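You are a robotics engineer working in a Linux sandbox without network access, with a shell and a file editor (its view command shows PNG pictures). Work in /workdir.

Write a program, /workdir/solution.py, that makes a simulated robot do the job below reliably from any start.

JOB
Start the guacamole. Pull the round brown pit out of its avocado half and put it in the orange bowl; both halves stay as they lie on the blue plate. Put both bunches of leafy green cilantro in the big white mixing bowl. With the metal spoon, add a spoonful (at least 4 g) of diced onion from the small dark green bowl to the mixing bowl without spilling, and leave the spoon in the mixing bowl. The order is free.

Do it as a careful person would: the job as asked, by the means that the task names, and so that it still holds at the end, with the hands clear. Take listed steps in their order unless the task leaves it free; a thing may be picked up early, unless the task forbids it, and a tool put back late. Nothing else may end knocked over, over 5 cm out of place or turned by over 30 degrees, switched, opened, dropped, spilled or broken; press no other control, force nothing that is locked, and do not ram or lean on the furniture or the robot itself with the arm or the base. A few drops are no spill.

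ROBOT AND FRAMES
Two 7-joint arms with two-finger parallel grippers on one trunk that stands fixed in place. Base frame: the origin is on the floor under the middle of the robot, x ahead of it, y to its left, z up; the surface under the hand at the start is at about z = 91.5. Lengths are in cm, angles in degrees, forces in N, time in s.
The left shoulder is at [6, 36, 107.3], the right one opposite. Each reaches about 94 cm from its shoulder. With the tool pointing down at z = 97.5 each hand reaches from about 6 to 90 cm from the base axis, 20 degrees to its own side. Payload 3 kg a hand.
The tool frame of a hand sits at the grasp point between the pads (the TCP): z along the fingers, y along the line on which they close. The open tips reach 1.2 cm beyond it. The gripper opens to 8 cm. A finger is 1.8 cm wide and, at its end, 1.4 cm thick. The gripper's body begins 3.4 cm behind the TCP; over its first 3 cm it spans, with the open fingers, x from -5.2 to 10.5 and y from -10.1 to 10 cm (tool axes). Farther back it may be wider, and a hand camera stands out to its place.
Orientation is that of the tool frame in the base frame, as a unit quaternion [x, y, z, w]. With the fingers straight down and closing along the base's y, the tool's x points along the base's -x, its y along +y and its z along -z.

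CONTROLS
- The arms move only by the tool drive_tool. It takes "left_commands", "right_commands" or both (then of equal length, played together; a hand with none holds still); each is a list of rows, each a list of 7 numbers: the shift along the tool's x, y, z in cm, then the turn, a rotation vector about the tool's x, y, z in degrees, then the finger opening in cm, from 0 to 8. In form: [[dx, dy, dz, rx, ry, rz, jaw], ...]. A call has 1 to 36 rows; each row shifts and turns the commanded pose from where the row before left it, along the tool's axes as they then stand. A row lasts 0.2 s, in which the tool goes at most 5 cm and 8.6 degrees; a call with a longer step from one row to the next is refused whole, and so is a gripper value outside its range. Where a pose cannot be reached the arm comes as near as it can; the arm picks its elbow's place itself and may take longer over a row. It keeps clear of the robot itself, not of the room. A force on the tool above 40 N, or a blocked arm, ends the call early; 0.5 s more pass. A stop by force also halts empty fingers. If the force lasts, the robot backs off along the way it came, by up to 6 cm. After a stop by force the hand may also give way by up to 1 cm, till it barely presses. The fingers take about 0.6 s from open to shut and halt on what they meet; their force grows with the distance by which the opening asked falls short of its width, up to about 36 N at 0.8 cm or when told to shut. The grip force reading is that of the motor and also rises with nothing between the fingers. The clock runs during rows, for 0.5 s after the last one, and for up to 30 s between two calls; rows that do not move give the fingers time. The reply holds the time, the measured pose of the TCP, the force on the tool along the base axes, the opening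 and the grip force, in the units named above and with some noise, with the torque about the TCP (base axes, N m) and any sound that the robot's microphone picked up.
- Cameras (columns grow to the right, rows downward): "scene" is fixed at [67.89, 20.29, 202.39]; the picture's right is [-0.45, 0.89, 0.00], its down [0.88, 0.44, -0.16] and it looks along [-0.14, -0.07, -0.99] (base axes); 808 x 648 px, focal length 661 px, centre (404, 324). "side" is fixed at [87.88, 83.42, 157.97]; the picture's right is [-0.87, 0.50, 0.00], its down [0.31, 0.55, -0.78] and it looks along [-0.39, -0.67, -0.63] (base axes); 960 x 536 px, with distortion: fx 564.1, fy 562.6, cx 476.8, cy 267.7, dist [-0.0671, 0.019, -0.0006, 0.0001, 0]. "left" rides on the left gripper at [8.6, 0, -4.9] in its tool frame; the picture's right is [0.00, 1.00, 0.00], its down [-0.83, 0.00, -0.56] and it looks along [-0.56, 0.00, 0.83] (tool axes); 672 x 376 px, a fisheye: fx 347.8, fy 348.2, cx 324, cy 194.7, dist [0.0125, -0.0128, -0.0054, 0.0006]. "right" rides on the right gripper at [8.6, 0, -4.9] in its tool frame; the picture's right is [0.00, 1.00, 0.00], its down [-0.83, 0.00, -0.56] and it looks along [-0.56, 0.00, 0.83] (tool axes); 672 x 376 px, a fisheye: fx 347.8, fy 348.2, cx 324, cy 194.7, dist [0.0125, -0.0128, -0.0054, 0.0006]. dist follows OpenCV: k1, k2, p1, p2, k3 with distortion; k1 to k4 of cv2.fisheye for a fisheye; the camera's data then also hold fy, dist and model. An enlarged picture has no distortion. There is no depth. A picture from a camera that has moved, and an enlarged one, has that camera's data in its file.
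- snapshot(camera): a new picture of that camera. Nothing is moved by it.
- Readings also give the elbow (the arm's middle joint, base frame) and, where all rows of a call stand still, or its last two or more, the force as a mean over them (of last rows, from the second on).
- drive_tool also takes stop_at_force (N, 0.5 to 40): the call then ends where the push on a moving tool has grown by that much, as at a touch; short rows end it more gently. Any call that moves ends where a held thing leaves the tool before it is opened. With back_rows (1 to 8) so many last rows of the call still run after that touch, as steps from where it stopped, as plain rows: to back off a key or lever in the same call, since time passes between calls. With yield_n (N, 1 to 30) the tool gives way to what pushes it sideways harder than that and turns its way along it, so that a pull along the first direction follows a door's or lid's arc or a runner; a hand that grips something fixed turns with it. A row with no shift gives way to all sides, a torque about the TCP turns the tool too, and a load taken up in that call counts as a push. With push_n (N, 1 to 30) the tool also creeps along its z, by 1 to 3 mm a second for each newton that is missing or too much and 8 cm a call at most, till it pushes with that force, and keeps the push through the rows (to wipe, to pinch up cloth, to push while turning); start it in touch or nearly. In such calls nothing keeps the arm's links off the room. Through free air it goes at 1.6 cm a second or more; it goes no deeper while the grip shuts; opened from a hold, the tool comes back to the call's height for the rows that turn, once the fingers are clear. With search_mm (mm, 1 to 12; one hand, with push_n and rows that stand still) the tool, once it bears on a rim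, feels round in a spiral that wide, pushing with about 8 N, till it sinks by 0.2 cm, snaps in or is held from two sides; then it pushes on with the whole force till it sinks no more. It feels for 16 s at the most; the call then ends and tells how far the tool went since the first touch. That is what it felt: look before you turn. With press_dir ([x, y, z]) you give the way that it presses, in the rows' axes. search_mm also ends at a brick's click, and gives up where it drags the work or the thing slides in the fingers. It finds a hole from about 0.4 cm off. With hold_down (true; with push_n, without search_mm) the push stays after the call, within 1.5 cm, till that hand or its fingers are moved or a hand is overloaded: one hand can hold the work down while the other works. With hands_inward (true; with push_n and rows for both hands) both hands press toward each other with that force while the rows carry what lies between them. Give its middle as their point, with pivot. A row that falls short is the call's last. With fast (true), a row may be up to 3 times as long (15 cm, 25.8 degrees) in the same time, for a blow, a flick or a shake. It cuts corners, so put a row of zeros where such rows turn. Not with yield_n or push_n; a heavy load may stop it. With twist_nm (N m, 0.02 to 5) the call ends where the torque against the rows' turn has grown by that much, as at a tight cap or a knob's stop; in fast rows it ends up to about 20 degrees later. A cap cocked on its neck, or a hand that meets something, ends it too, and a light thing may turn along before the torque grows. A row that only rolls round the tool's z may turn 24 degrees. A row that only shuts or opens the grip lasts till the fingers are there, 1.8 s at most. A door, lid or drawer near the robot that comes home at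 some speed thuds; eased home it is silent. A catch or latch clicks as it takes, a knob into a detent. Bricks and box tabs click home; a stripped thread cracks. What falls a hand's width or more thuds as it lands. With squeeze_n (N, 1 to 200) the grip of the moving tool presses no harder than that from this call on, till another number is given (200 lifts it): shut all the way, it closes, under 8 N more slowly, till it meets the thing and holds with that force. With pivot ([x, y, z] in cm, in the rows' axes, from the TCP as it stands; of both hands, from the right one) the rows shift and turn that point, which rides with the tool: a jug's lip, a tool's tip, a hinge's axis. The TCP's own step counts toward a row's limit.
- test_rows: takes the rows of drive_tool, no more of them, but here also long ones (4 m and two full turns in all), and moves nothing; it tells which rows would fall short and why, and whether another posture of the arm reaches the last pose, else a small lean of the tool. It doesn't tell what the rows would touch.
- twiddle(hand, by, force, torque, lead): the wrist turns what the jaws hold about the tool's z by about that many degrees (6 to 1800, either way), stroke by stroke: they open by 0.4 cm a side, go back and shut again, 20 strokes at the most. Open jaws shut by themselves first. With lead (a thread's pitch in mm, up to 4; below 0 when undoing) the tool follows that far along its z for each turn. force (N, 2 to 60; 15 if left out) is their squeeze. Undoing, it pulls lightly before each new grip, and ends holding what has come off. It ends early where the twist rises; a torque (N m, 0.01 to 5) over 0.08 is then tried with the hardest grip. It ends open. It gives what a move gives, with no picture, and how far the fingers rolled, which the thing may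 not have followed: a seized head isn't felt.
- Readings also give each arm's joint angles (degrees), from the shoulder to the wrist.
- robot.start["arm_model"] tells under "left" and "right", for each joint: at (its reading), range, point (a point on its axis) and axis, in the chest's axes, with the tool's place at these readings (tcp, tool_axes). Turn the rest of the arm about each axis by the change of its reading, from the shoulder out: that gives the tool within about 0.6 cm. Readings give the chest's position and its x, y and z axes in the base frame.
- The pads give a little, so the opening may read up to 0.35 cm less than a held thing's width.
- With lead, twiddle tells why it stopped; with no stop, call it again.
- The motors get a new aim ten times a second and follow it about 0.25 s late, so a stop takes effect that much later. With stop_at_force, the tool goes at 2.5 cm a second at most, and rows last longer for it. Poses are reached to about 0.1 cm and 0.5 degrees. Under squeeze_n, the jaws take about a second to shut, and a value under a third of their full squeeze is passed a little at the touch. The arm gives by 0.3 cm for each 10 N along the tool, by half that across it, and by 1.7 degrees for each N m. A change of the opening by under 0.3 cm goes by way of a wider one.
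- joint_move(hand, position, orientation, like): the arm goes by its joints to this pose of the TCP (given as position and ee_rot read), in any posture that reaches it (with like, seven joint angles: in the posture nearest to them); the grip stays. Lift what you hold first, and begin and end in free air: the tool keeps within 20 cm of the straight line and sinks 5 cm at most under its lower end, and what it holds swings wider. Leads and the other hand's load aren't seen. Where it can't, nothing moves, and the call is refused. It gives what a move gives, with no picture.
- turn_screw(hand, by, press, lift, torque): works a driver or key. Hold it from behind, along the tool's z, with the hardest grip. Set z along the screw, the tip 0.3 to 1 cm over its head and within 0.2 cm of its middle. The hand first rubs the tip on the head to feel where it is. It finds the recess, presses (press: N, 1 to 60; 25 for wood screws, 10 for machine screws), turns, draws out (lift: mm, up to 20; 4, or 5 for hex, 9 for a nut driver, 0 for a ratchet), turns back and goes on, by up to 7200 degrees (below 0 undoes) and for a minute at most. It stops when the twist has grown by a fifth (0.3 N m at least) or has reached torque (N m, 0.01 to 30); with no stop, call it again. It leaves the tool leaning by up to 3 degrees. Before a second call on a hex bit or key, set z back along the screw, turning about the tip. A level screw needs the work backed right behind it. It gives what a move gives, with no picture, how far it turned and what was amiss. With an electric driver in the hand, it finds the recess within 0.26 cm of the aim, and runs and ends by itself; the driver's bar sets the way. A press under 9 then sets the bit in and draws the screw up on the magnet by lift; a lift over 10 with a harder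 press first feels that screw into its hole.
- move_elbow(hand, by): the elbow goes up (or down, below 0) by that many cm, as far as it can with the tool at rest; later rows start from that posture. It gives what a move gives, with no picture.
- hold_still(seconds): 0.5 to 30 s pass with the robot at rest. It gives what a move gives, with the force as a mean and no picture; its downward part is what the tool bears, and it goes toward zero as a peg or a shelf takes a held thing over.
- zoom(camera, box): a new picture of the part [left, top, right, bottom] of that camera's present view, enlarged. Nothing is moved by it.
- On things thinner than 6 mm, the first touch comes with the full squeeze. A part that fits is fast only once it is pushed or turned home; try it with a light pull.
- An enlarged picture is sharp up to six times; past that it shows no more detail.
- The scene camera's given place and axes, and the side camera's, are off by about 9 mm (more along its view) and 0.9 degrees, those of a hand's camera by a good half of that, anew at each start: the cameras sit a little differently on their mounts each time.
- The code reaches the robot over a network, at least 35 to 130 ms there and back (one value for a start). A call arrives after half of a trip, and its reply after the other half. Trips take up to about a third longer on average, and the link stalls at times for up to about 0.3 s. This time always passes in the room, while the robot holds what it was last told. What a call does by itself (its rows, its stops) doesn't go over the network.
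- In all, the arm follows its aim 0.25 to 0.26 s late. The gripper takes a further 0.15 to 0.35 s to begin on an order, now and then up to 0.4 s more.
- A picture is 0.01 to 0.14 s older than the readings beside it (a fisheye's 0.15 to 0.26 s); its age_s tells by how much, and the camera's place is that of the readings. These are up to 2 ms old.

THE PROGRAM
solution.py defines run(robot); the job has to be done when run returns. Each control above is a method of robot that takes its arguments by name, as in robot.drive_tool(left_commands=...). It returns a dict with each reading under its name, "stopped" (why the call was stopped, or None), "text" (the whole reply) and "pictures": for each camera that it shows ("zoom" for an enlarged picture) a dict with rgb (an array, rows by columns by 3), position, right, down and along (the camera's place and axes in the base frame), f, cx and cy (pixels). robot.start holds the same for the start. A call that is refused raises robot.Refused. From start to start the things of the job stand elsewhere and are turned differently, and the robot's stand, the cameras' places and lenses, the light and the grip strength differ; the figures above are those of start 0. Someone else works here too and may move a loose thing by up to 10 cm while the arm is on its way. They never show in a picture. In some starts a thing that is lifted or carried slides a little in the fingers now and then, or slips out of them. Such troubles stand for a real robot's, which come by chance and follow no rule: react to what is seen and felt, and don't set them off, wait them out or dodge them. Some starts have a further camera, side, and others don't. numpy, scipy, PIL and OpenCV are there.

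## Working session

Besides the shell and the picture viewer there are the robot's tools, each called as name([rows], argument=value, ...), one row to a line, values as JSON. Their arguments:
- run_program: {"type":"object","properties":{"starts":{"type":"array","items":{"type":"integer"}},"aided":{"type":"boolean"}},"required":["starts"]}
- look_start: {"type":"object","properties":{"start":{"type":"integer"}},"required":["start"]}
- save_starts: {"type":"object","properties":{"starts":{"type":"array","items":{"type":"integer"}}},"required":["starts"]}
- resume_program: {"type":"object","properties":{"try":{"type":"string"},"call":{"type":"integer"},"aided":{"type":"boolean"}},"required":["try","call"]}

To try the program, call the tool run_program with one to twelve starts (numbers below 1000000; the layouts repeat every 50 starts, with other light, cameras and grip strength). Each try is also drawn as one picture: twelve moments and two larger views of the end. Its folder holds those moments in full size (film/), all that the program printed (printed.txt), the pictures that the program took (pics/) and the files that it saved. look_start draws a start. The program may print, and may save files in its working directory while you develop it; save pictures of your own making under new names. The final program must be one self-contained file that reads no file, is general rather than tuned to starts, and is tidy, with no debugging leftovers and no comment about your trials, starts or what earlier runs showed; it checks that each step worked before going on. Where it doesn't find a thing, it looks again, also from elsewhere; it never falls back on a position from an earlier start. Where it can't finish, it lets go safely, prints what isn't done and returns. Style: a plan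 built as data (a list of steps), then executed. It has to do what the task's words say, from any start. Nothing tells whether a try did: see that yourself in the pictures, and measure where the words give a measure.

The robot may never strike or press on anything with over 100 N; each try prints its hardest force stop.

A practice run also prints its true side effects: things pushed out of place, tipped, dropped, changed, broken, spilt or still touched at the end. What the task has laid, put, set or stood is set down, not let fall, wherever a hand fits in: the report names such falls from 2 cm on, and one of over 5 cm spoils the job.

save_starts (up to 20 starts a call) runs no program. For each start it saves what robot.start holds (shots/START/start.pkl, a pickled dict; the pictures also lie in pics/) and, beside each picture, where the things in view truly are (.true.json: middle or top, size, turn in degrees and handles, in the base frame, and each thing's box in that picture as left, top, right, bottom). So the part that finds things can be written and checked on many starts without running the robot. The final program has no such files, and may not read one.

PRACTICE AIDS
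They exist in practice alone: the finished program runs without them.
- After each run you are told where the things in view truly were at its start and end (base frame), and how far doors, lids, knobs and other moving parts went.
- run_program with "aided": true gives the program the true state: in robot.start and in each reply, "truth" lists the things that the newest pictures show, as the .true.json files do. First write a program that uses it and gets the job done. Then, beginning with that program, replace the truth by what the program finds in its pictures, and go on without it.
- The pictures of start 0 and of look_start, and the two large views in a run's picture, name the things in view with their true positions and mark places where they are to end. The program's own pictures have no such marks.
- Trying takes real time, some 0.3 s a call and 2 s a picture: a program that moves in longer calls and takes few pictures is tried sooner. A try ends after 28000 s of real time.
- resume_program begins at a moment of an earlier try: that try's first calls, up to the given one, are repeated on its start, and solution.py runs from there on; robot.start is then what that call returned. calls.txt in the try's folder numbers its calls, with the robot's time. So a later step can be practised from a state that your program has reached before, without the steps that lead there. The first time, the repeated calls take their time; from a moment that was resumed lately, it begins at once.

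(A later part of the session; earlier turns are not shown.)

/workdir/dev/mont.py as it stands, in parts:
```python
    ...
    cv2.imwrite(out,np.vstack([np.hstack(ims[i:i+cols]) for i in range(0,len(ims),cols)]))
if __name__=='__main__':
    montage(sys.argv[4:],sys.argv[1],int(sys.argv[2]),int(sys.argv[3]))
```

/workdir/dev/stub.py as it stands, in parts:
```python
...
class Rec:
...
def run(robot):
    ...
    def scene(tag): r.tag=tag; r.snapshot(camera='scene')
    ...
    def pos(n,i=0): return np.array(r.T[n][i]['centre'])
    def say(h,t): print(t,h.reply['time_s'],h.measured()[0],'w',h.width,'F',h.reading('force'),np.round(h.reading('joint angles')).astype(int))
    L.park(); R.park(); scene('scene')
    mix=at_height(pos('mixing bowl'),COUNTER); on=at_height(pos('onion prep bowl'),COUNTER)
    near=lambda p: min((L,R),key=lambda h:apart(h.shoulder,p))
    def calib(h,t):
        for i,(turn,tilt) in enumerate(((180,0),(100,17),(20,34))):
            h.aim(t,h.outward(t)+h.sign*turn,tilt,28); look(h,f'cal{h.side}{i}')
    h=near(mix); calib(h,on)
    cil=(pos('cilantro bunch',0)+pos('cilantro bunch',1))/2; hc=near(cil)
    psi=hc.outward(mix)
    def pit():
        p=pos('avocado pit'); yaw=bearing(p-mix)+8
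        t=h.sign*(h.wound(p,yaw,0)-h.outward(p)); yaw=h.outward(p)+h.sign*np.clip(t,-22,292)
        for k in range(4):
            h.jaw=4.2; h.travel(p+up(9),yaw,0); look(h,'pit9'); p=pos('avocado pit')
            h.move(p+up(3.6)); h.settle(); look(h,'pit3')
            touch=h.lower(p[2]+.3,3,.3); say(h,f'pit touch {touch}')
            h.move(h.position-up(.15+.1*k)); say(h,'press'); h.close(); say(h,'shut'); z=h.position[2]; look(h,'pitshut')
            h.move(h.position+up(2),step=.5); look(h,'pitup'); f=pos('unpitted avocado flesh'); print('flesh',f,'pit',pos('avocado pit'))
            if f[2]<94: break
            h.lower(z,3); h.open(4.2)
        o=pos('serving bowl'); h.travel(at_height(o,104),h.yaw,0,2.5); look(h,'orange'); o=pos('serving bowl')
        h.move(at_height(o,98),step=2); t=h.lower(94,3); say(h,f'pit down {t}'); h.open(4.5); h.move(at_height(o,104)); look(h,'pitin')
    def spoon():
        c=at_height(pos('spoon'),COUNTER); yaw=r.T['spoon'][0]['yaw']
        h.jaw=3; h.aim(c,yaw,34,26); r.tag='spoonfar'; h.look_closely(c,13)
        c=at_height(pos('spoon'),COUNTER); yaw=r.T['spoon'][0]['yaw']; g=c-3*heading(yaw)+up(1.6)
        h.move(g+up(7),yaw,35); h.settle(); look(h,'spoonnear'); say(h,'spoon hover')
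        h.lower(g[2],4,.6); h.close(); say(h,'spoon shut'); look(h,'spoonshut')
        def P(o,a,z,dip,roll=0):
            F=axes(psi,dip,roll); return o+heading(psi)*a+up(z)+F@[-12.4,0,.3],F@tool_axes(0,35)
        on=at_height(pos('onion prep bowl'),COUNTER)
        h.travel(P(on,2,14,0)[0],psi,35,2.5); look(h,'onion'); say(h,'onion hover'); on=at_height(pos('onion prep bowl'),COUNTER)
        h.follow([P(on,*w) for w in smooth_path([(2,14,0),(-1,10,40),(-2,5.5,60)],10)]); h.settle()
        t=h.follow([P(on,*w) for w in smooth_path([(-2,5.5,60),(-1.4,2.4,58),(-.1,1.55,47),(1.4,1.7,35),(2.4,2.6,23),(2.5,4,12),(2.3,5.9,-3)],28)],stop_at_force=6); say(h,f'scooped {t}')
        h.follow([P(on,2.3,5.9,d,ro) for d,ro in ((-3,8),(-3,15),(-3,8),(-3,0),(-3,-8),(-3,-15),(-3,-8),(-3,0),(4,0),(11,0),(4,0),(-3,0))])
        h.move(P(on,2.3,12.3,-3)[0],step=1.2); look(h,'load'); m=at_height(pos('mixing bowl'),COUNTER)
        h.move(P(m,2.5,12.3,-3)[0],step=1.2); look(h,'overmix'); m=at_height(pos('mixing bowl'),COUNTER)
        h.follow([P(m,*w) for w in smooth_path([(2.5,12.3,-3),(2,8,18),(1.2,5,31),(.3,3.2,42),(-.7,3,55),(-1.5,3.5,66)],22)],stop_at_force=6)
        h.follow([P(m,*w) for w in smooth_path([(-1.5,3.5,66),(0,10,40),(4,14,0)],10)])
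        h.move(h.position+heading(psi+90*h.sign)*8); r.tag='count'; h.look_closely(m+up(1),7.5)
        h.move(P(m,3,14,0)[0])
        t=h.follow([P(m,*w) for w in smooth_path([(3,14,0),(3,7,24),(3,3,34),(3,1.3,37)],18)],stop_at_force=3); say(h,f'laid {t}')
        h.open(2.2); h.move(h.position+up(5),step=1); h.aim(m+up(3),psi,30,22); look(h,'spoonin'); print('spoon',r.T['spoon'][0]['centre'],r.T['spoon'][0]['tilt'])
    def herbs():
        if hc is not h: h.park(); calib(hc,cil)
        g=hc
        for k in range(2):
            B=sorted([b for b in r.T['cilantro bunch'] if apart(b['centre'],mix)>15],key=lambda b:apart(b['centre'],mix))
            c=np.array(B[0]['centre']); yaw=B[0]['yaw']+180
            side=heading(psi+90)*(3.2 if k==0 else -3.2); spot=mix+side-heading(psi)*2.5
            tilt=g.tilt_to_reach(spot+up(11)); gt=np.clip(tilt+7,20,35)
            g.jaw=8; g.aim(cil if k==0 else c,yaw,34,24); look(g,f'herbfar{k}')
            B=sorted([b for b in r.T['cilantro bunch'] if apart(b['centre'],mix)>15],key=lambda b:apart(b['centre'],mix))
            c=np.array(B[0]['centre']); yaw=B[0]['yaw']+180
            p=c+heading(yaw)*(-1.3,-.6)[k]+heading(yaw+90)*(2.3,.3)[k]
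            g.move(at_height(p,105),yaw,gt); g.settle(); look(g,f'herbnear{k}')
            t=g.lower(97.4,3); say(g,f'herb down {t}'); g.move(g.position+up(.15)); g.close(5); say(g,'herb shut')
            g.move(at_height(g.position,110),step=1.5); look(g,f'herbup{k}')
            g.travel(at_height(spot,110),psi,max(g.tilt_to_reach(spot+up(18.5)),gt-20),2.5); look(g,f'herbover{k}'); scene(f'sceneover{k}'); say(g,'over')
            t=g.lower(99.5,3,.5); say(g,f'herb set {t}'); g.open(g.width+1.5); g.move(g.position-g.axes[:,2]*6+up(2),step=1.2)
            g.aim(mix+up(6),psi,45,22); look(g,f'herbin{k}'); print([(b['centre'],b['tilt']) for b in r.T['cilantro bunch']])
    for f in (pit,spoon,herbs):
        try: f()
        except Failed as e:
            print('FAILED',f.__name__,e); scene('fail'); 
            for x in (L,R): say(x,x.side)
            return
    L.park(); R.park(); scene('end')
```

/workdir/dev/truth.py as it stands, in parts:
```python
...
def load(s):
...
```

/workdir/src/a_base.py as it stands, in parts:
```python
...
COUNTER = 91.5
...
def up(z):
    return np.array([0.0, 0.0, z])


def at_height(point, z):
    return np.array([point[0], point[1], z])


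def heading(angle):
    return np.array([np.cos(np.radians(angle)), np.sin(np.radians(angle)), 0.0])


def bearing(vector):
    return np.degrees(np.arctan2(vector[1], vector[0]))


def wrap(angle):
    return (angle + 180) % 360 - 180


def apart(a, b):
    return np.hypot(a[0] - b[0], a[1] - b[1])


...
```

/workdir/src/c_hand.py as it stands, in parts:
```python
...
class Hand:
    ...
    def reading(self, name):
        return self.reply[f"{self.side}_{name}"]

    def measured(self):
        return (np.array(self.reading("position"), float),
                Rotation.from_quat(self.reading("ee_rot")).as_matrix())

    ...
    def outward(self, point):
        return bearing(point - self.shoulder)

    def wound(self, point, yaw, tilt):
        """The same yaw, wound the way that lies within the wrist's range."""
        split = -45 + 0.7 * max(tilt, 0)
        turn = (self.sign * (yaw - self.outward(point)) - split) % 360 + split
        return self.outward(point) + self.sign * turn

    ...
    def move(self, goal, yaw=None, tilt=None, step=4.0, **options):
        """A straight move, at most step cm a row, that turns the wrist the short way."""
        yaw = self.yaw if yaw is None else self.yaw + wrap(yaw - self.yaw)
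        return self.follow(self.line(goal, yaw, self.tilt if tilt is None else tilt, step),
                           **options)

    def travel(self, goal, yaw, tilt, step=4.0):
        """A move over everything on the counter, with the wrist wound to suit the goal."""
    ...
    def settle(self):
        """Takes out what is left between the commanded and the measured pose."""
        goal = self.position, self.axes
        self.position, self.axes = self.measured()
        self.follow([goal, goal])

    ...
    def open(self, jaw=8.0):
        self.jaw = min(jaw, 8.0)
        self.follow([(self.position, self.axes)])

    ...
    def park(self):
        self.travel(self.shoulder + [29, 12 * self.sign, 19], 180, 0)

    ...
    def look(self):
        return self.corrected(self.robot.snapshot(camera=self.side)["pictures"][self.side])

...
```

run_program(starts=[1,5], aided=true)

```text
start 1: the program ran to its end; ended at 211 s after 113 calls; force stops 0; side effects: none; picture: runs/020_start1/film.png
truly, at the start (base frame, cm): avocado pit middle [72.0, 35.2, 95.3], turned 180.0 degrees; serving bowl middle [44.5, 38.6, 94.3], turned 139.0 degrees; cilantro bunch middle [64.8, -26.5, 96.7], turned 180.0 degrees; mixing bowl middle [72.0, 14.5, 96.3], turned 180.0 degrees; cilantro bunch middle [64.1, -32.1, 97.3], turned 180.0 degrees; spoon middle [42.2, 13.0, 92.4], turned -84.0 degrees; onion prep bowl middle [54.5, 12.0, 94.0], turned 180.0 degrees; cutting board middle [67.3, -24.0, 92.5], turned -179.0 degrees; lime half middle [60.4, -37.8, 94.8], turned -140.0 degrees; red onion middle [77.5, -19.7, 96.8], turned -160.0 degrees; lime half middle [66.8, -38.4, 94.8], turned 180.0 degrees; pepper shaker middle [78.6, -30.3, 98.0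], turned -95.0 degrees; salt shaker middle [75.6, -36.2, 98.0], turned -95.0 degrees; unpitted avocado flesh middle [70.8, 35.0, 93.6], turned -172.0 degrees; avocado skin middle [70.8, 35.0, 93.5], turned -172.0 degrees; pitted avocado flesh middle [70.9, 43.0, 93.6], turned 12.0 degrees
truly, at the end (base frame, cm): avocado pit middle [44.5, 38.8, 94.1], turned 180.0 degrees; serving bowl middle [44.5, 38.6, 94.3], turned 139.0 degrees; cilantro bunch middle [67.1, 15.7, 97.3], turned -136.0 degrees; mixing bowl middle [72.0, 14.5, 96.3], turned 180.0 degrees; cilantro bunch middle [73.4, 12.9, 100.8], turned -139.0 degrees; spoon middle [71.2, 13.1, 96.5], turned 37.0 degrees; onion prep bowl middle [54.5, 12.0, 94.0], turned 180.0 degrees; lime half middle [60.4, -37.8, 94.8], turned -140.0 degrees; avocado middle [50.0, 75.0, 94.7], turned 180.0 degrees
truly, parts that move: kettle switch turns from 0 (shut) to 14 (open) degrees: 0 at the start, 0 to 0 on the way, 0 at the end; dishwasher power button slides from 0 (shut) to 2 (open) mm: -0 at the start, -0 to -0 on the way, -0 at the end; dishwasher start button slides from 0 (shut) to 2 (open) mm: -0 at the start, -0 to -0 on the way, -0 at the end; kettle lid turns from 0 (shut) to 82 (open) degrees: -0 at the start, -0 to -0 on the way, -0 at the end
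pit touch True 27.4 [72.1  35.06 96.32] w 4.18 F [-0.3, 0.1, 0.9] [  7  26  -7  99   3  55 -83]
press 28.2 [72.1  35.05 96.28] w 4.21 F [-1.0, 0.0, 3.2] [  7  26  -7  99   3  55 -83]
shut 30.1 [72.11 35.05 96.27] w 3.16 F [0.2, -0.2, 3.4] [  7  26  -7  99   4  55 -83]
flesh [70.9 35.  93.6] pit [72.  35.3 97.2]
pit down True 43.7 [44.46 38.72 95.1 ] w 3.16 F [0.3, 0.0, -0.4] [  5 -17  -9 157  -4  40 -83]
spoon hover 57.1 [ 41.82  16.04 100.05] w 2.97 F [0.2, 0.1, -0.5] [ -6 -25  27 157  63  49  71]
spoon shut 63.0 [41.88 15.96 93.1 ] w 0.91 F [0.8, 0.9, -0.1] [ -5 -13  29 157  72  38  59]
onion hover 74.7 [ 46.3    5.56 105.58] w 0.91 F [0.3, 0.3, -0.4] [ 13  -8  33 133 -37  56 -75]
scooped False 85.9 [46.42  5.81 97.03] w 0.91 F [-0.3, -0.3, -0.4] [ 21   2  25 136 -52  52 -59]
laid False 112.6 [ 66.68  10.31 100.64] w 0.91 F [-0.2, 0.0, -1.5] [  -3   26   30   96  -12   62 -112]
spoon [71.0, 13.4, 96.5] 28
herb down False 145.3 [ 63.53 -24.07  97.4 ] w 8.03 F [0.4, 0.1, 0.7] [  25    8  -13  132   -7   22 -162]
herb shut 149.9 [ 63.51 -23.99  97.5 ] w 4.8 F [-0.3, -0.1, -0.2] [  25    7  -13  132   -7   22 -162]
over 157.7 [ 67.98  15.75 109.81] w 4.8 F [-0.7, -0.2, -0.4] [  39   45    2   52   -2   69 -177]
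herb set True 162.6 [ 68.11  15.64 101.33] w 4.77 F [-0.5, -0.3, -0.9] [  40   45    0   64   -1   57 -177]
[([67.1, 15.7, 97.3], 98), ([64.0, -32.2, 97.3], 0)]
herb down False 180.2 [ 63.41 -31.91  97.38] w 7.98 F [0.4, -0.8, 0.2] [  28    6  -23  135    2   20 -178]
herb shut 184.0 [ 63.39 -31.91  97.48] w 6.04 F [0.8, -0.9, 0.3] [  28    6  -23  135    2   20 -178]
over 192.2 [ 72.12  10.4  109.82] w 6.04 F [0.1, -0.4, -0.7] [  38   45   -5   52    4   69 -184]
herb set True 196.7 [ 72.14  10.47 102.31] w 5.83 F [-0.1, 0.0, 0.8] [  39   45   -7   63    6   58 -185]
[([67.1, 15.7, 97.3], 98), ([73.4, 12.9, 100.8], 26)]

start 5: the program ran to its end; ended at 94 s after 51 calls; force stops 0; side effects: none; picture: runs/020_start5/film.png
truly, at the start (base frame, cm): avocado pit middle [79.3, -29.6, 95.3], turned 135.0 degrees; serving bowl middle [66.0, -0.8, 94.3], turned -127.0 degrees; cilantro bunch middle [30.6, -68.1, 96.7], turned 135.0 degrees; mixing bowl middle [64.7, -44.2, 96.3], turned 135.0 degrees; cilantro bunch middle [26.2, -71.6, 97.3], turned 135.0 degrees; spoon middle [41.5, -21.6, 92.4], turned -115.0 degrees; onion prep bowl middle [50.6, -33.6, 94.0], turned 135.0 degrees; kettle lid middle [70.9, -72.9, 111.0], turned to -0.0 degrees (shut 0.0, open 82.0); red onion middle [44.4, -72.3, 96.8], turned 155.0 degrees
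truly, at the end (base frame, cm): avocado pit middle [65.9, -0.9, 94.1], turned 135.0 degrees; serving bowl middle [66.0, -0.8, 94.3], turned -127.0 degrees; cilantro bunch middle [30.6, -68.1, 96.7], turned 135.0 degrees; mixing bowl middle [64.7, -44.2, 96.3], turned 135.0 degrees; cilantro bunch middle [26.2, -71.6, 97.3], turned 135.0 degrees; spoon middle [49.6, -17.7, 92.4], turned -112.0 degrees; onion prep bowl middle [50.6, -33.6, 94.0], turned 135.0 degrees; dishwasher power button middle [27.0, -45.4, 82.5], slid to -0.0 (shut 0.0, open 0.2); dishwasher start button middle [22.8, -49.6, 82.5], slid to -0.0 (shut 0.0, open 0.2); cutting board middle [34.2, -68.1, 92.5], turned 136.0 degrees; unpitted avocado flesh middle [78.3, -28.8, 93.6], turned 143.0 degrees; avocado skin middle [78.2, -28.8, 93.5], turned 143.0 degrees; cutlery drawer middle [69.4, -17.8, 75.2], slid to 0.0 (shut 0.0, open 36.0); kettle switch middle [63.3, -64.9, 95.3], turned to 0.0 degrees (shut 0.0, open 14.0); red onion middle [44.4, -72.3, 96.8], turned 155.0 degrees; blue plate middle [81.3, -26.2, 92.5], turned 135.0 degrees
truly, parts that move: kettle lid turns from 0 (shut) to 82 (open) degrees: -0 at the start, -0 to -0 on the way, -0 at the end; dishwasher power button slides from 0 (shut) to 2 (open) mm: -0 at the start, -0 to -0 on the way, -0 at the end; dishwasher start button slides from 0 (shut) to 2 (open) mm: -0 at the start, -0 to -0 on the way, -0 at the end; kettle switch turns from 0 (shut) to 14 (open) degrees: 0 at the start, 0 to 0 on the way, 0 at the end; cutlery drawer slides from 0 (shut) to 360 (open) mm: 0 at the start, 0 to 0 on the way, 0 at the end
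pit touch True 30.7 [ 79.29 -29.57  96.3 ] w 4.19 F [0.0, 0.3, 0.2] [ 14  40 -13  76   9  64 108]
press 31.5 [ 79.29 -29.57  96.3 ] w 4.19 F [-0.1, -0.3, 1.8] [ 14  40 -13  76   9  64 108]
shut 33.6 [ 79.33 -29.61  96.29] w 3.15 F [-0.2, 0.1, 2.7] [ 14  41 -13  76   9  65 108]
flesh [ 78.3 -28.8  93.6] pit [ 79.3 -29.5  97.1]
pit down True 54.8 [65.81 -0.89 95.12] w 3.14 F [0.0, 0.9, -0.5] [  -5   42   45   89  -32   63 -205]
spoon hover 68.2 [ 42.73 -18.89 100.09] w 3.05 F [-0.3, 0.7, 0.3] [-36  -4  69 130 -15  82 -27]
spoon shut 73.9 [ 42.72 -18.99  93.1 ] w 0.01 F [-0.1, 0.2, -0.4] [-34  14  68 132 -30  78 -12]
onion hover 81.6 [ 40.25 -32.31 105.82] w 0.01 F [0.2, 0.1, -0.4] [  28  -57  -26  174  -56   37 -126]
scooped False 92.8 [ 40.64 -32.27  97.66] w 0.01 F [0.5, -0.3, -0.1] [  31  -41  -37  174  -76   25 -111]
FAILED spoon the right hand can't reach [ 41. -32. 103.]
left 4.0 [ 34.97  48.08 126.39] w 7.99 F [0.5, 0.3, -0.5] [ 25 -51 -27 127 -21 100   4]
right 94.2 [ 40.64 -32.27  97.66] w 0.01 F [0.3, -0.3, 0.3] [  31  -41  -37  174  -76   25 -111]
```

```bash
cd /workdir; ls src dev; ls runs/020_start1 | tr '\n' ' '; cat > dev/pk.py <<'E'
import pickle,cv2,sys,glob,numpy as np
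def ldpk(f):
    d=pickle.load(open(f,'rb')); d['pic']['rgb']=cv2.imdecode(d['pic']['rgb'],1); return d
def sheet(ims,cols,w,out='/tmp/m.png',names=None):
    ims=[cv2.resize(np.ascontiguousarray(i),(w,int(i.shape[0]*w/i.shape[1])),interpolation=cv2.INTER_AREA if i.shape[1]>w else cv2.INTER_CUBIC) for i in ims]
    if names:
        for i,n in zip(ims,names): cv2.putText(i,n,(3,13),0,.45,(255,0,255),1)
    rows=[]
    for k in range(0,len(ims),cols):
        r=ims[k:k+cols]; h=max(i.shape[0] for i in r)
        r=[np.pad(i,((0,h-i.shape[0]),(0,0),(0,0))) for i in r]+[np.zeros((h,w,3),np.uint8)]*(cols-len(r))
        rows.append(np.hstack(r))
    cv2.imwrite(out,np.vstack(rows)[...,::-1])
if __name__=='__main__':
    fs=sys.argv[3:]; sheet([ldpk(f)['pic']['rgb'] for f in fs],int(sys.argv[1]),int(sys.argv[2]),names=[f.replace('runs/','').replace('_start',' s')[:-3] for f in fs])
E
python3 dev/pk.py 5 336 $(ls runs/020_start1/v*.pk | grep -v -e scene -e _z.pk -e end)
```

```text
dev:
__pycache__
lib.py
m1.png
m2.png
mont.py
ortho.py
scoop1.py
sp.py
stub.py
truth.py

src:
a_base.py
c_hand.py
calls.txt film film.png pics printed.txt solution.py v01_scene.pk v02_calleft0.pk v03_calleft1.pk v04_calleft2.pk v05_pit9.pk v06_pit3.pk v07_pitshut.pk v08_pitup.pk v09_orange.pk v10_pitin.pk v11_spoonfar.pk v12_spoonfar_z.pk v13_spoonnear.pk v14_spoonshut.pk v15_onion.pk v16_load.pk v17_overmix.pk v18_count.pk v19_count_z.pk v20_spoonin.pk v21_calright0.pk v22_calright1.pk v23_calright2.pk v24_herbfar0.pk v25_herbnear0.pk v26_herbup0.pk v27_herbover0.pk v28_sceneover0.pk v29_herbin0.pk v30_herbfar1.pk v31_herbnear1.pk v32_herbup1.pk v33_herbover1.pk v34_sceneover1.pk v35_herbin1.pk v36_end.pk 
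```

View /tmp/m.png

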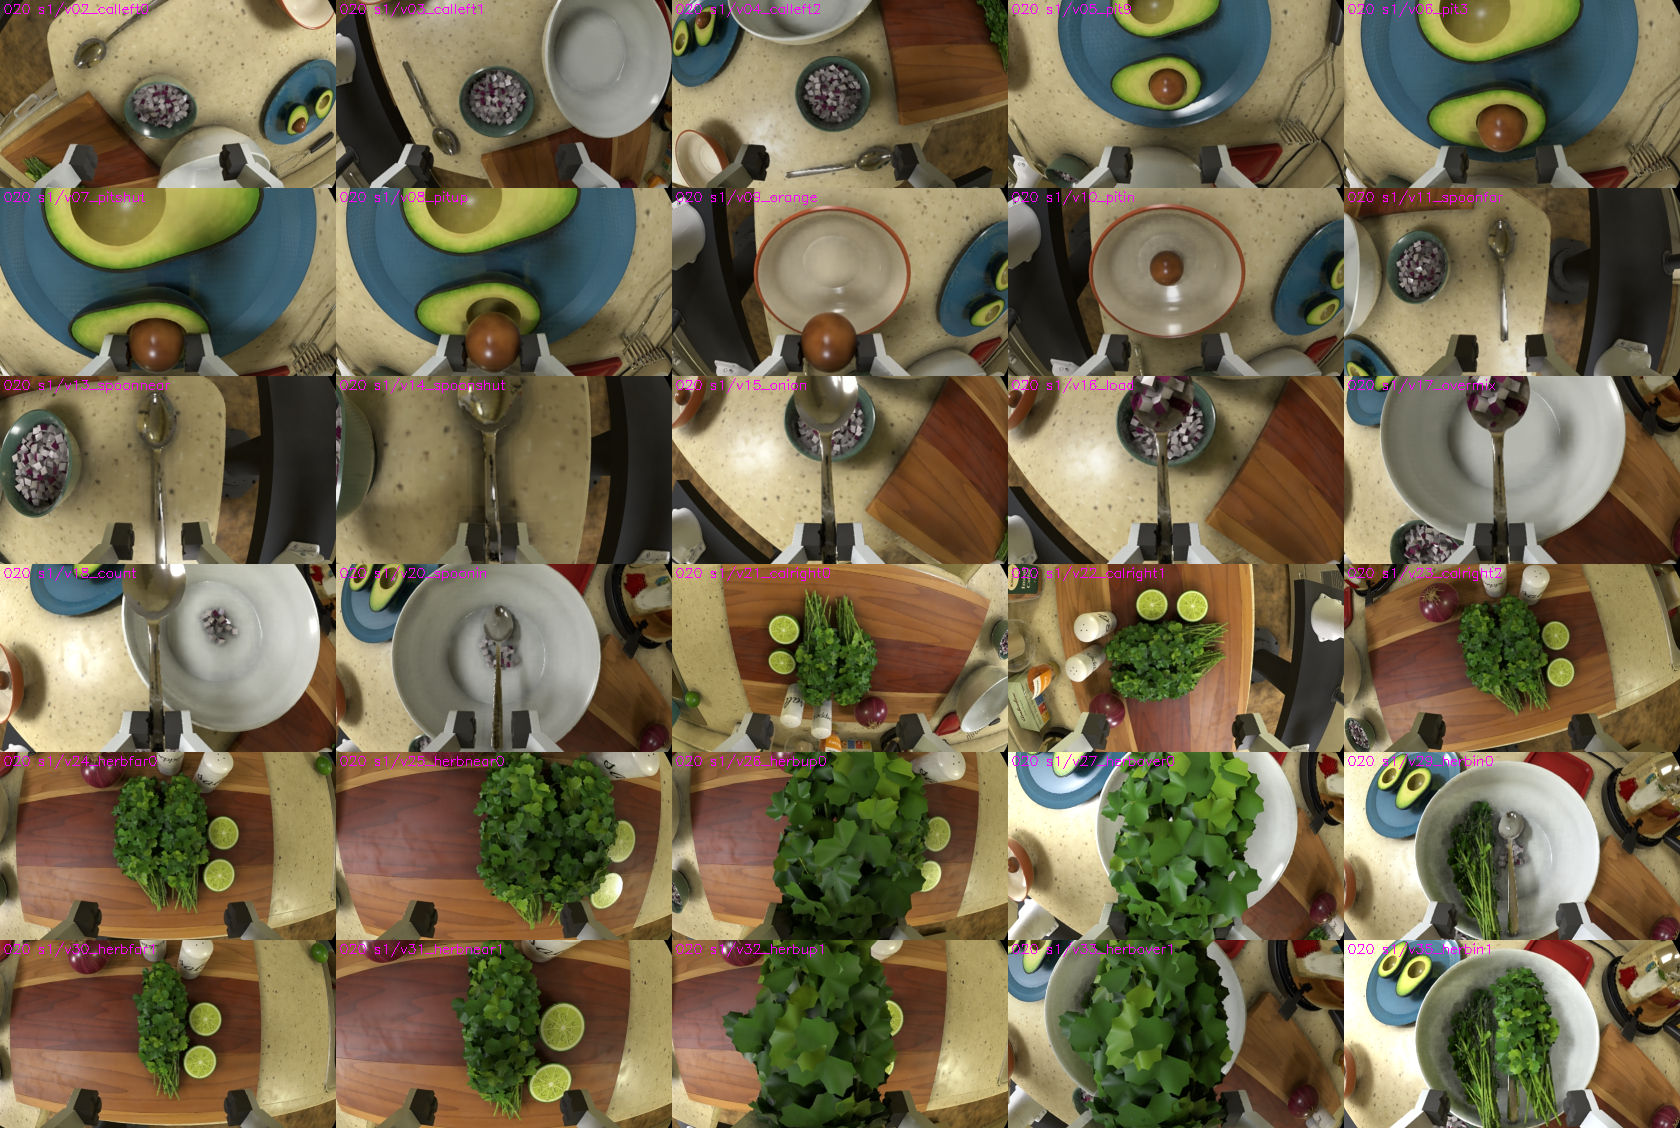

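```bash
cd /workdir; python3 - <<'E'
import sys,glob; sys.path.insert(0,'dev')
from pk import *
for f in sorted(glob.glob('runs/020_start5/v*spoon*.pk')):
    d=ldpk(f); print(f,d['T']['spoon'][0]['centre'],d['read']['right_position'])
s=open('dev/stub.py').read()
s=s.replace("    psi=hc.outward(mix)\n","""    def cost(a):
        ok=abs(wrap(a-bearing(mix-on)))<=75 and apart(on-22*heading(a),h.shoulder)>40 and all((g.sign*(a-g.outward(p))+3)%360<290 for g,p in((h,on),(h,mix),(hc,mix)))
        return abs(wrap(a-hc.outward(mix)))+1000*(not ok)
    psi=min(range(-180,180,2),key=cost); print('psi',psi)
    def easy(g,p,yaw): return g.outward(p)+g.sign*np.clip(g.sign*(g.wound(p,yaw,0)-g.outward(p)),-20,290)
""")
s=s.replace("h.travel(at_height(o,104),h.yaw,0,2.5)","h.travel(at_height(o,104),easy(h,o,h.yaw),0,2.5)")
s=s.replace("""        c=at_height(pos('spoon'),COUNTER); yaw=r.T['spoon'][0]['yaw']; g=c-3*heading(yaw)+up(1.6)
        h.move(g+up(7),yaw,35); h.settle(); look(h,'spoonnear'); say(h,'spoon hover')
""","""        for k in range(3):
            c=at_height(pos('spoon'),COUNTER); yaw=r.T['spoon'][0]['yaw']; g=c-3*heading(yaw)+up(1.6)
            h.move(g+up(8),yaw,35); h.settle(); look(h,'spoonnear'); say(h,'spoon hover')
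            if apart(c,pos('spoon'))<.2: break
            print('spoon moved',c,pos('spoon'))
""")
s=s.replace("""            B=sorted([b for b in r.T['cilantro bunch'] if apart(b['centre'],mix)>15],key=lambda b:apart(b['centre'],mix))
            c=np.array(B[0]['centre']); yaw=B[0]['yaw']+180
            p=c+heading(yaw)*(-1.3,-.6)[k]+heading(yaw+90)*(2.3,.3)[k]
            g.move(at_height(p,105),yaw,gt); g.settle(); look(g,f'herbnear{k}')
""","""            def first(): return sorted([b for b in r.T['cilantro bunch'] if apart(b['centre'],mix)>15],key=lambda b:apart(b['centre'],mix))[0]
            for j in range(3):
                c=np.array(first()['centre']); yaw=first()['yaw']+180; wide=first()['size'][1]>6.5
                p=c+heading(yaw)*(-.6,-1.3)[wide]+heading(yaw+90)*(.3,2.3)[wide]
                g.move(at_height(p,105),yaw,gt); g.settle(); look(g,f'herbnear{k}')
                if apart(c,first()['centre'])<.3: break
                print('herb moved',c,first()['centre'])
""")
s=s.replace("""    def say(h,t): print(""","""    def say(h,t): print(file=open('log.txt','a'),*(lambda *a:a)(""").replace("np.round(h.reading('joint angles')).astype(int))","np.round(h.reading('joint angles')).astype(int)))")
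s=s.replace("print('FAILED',f.__name__,e); scene('fail'); \n            for x in (L,R): say(x,x.side)\n            return","print('FAILED',f.__name__,e,h.reply['time_s'],h.measured()[0],hc.measured()[0]); scene('fail')\n            for x in (L,R): say(x,x.side); x.open(); x.park()")
open('dev/stub.py','w').write(s)
E
cat src/a_base.py src/c_hand.py dev/stub.py > solution.py; python3 -c "import solution"
```

```text
runs/020_start5/v11_spoonfar.pk [41.5, -21.6, 92.4] [43.32, -17.61, 108.54]
runs/020_start5/v12_spoonfar_z.pk [41.5, -21.6, 92.4] [43.32, -17.61, 108.54]
runs/020_start5/v13_spoonnear.pk [49.6, -17.7, 92.4] [42.73, -18.89, 100.09]
runs/020_start5/v14_spoonshut.pk [49.6, -17.7, 92.4] [42.72, -18.99, 93.1]
```

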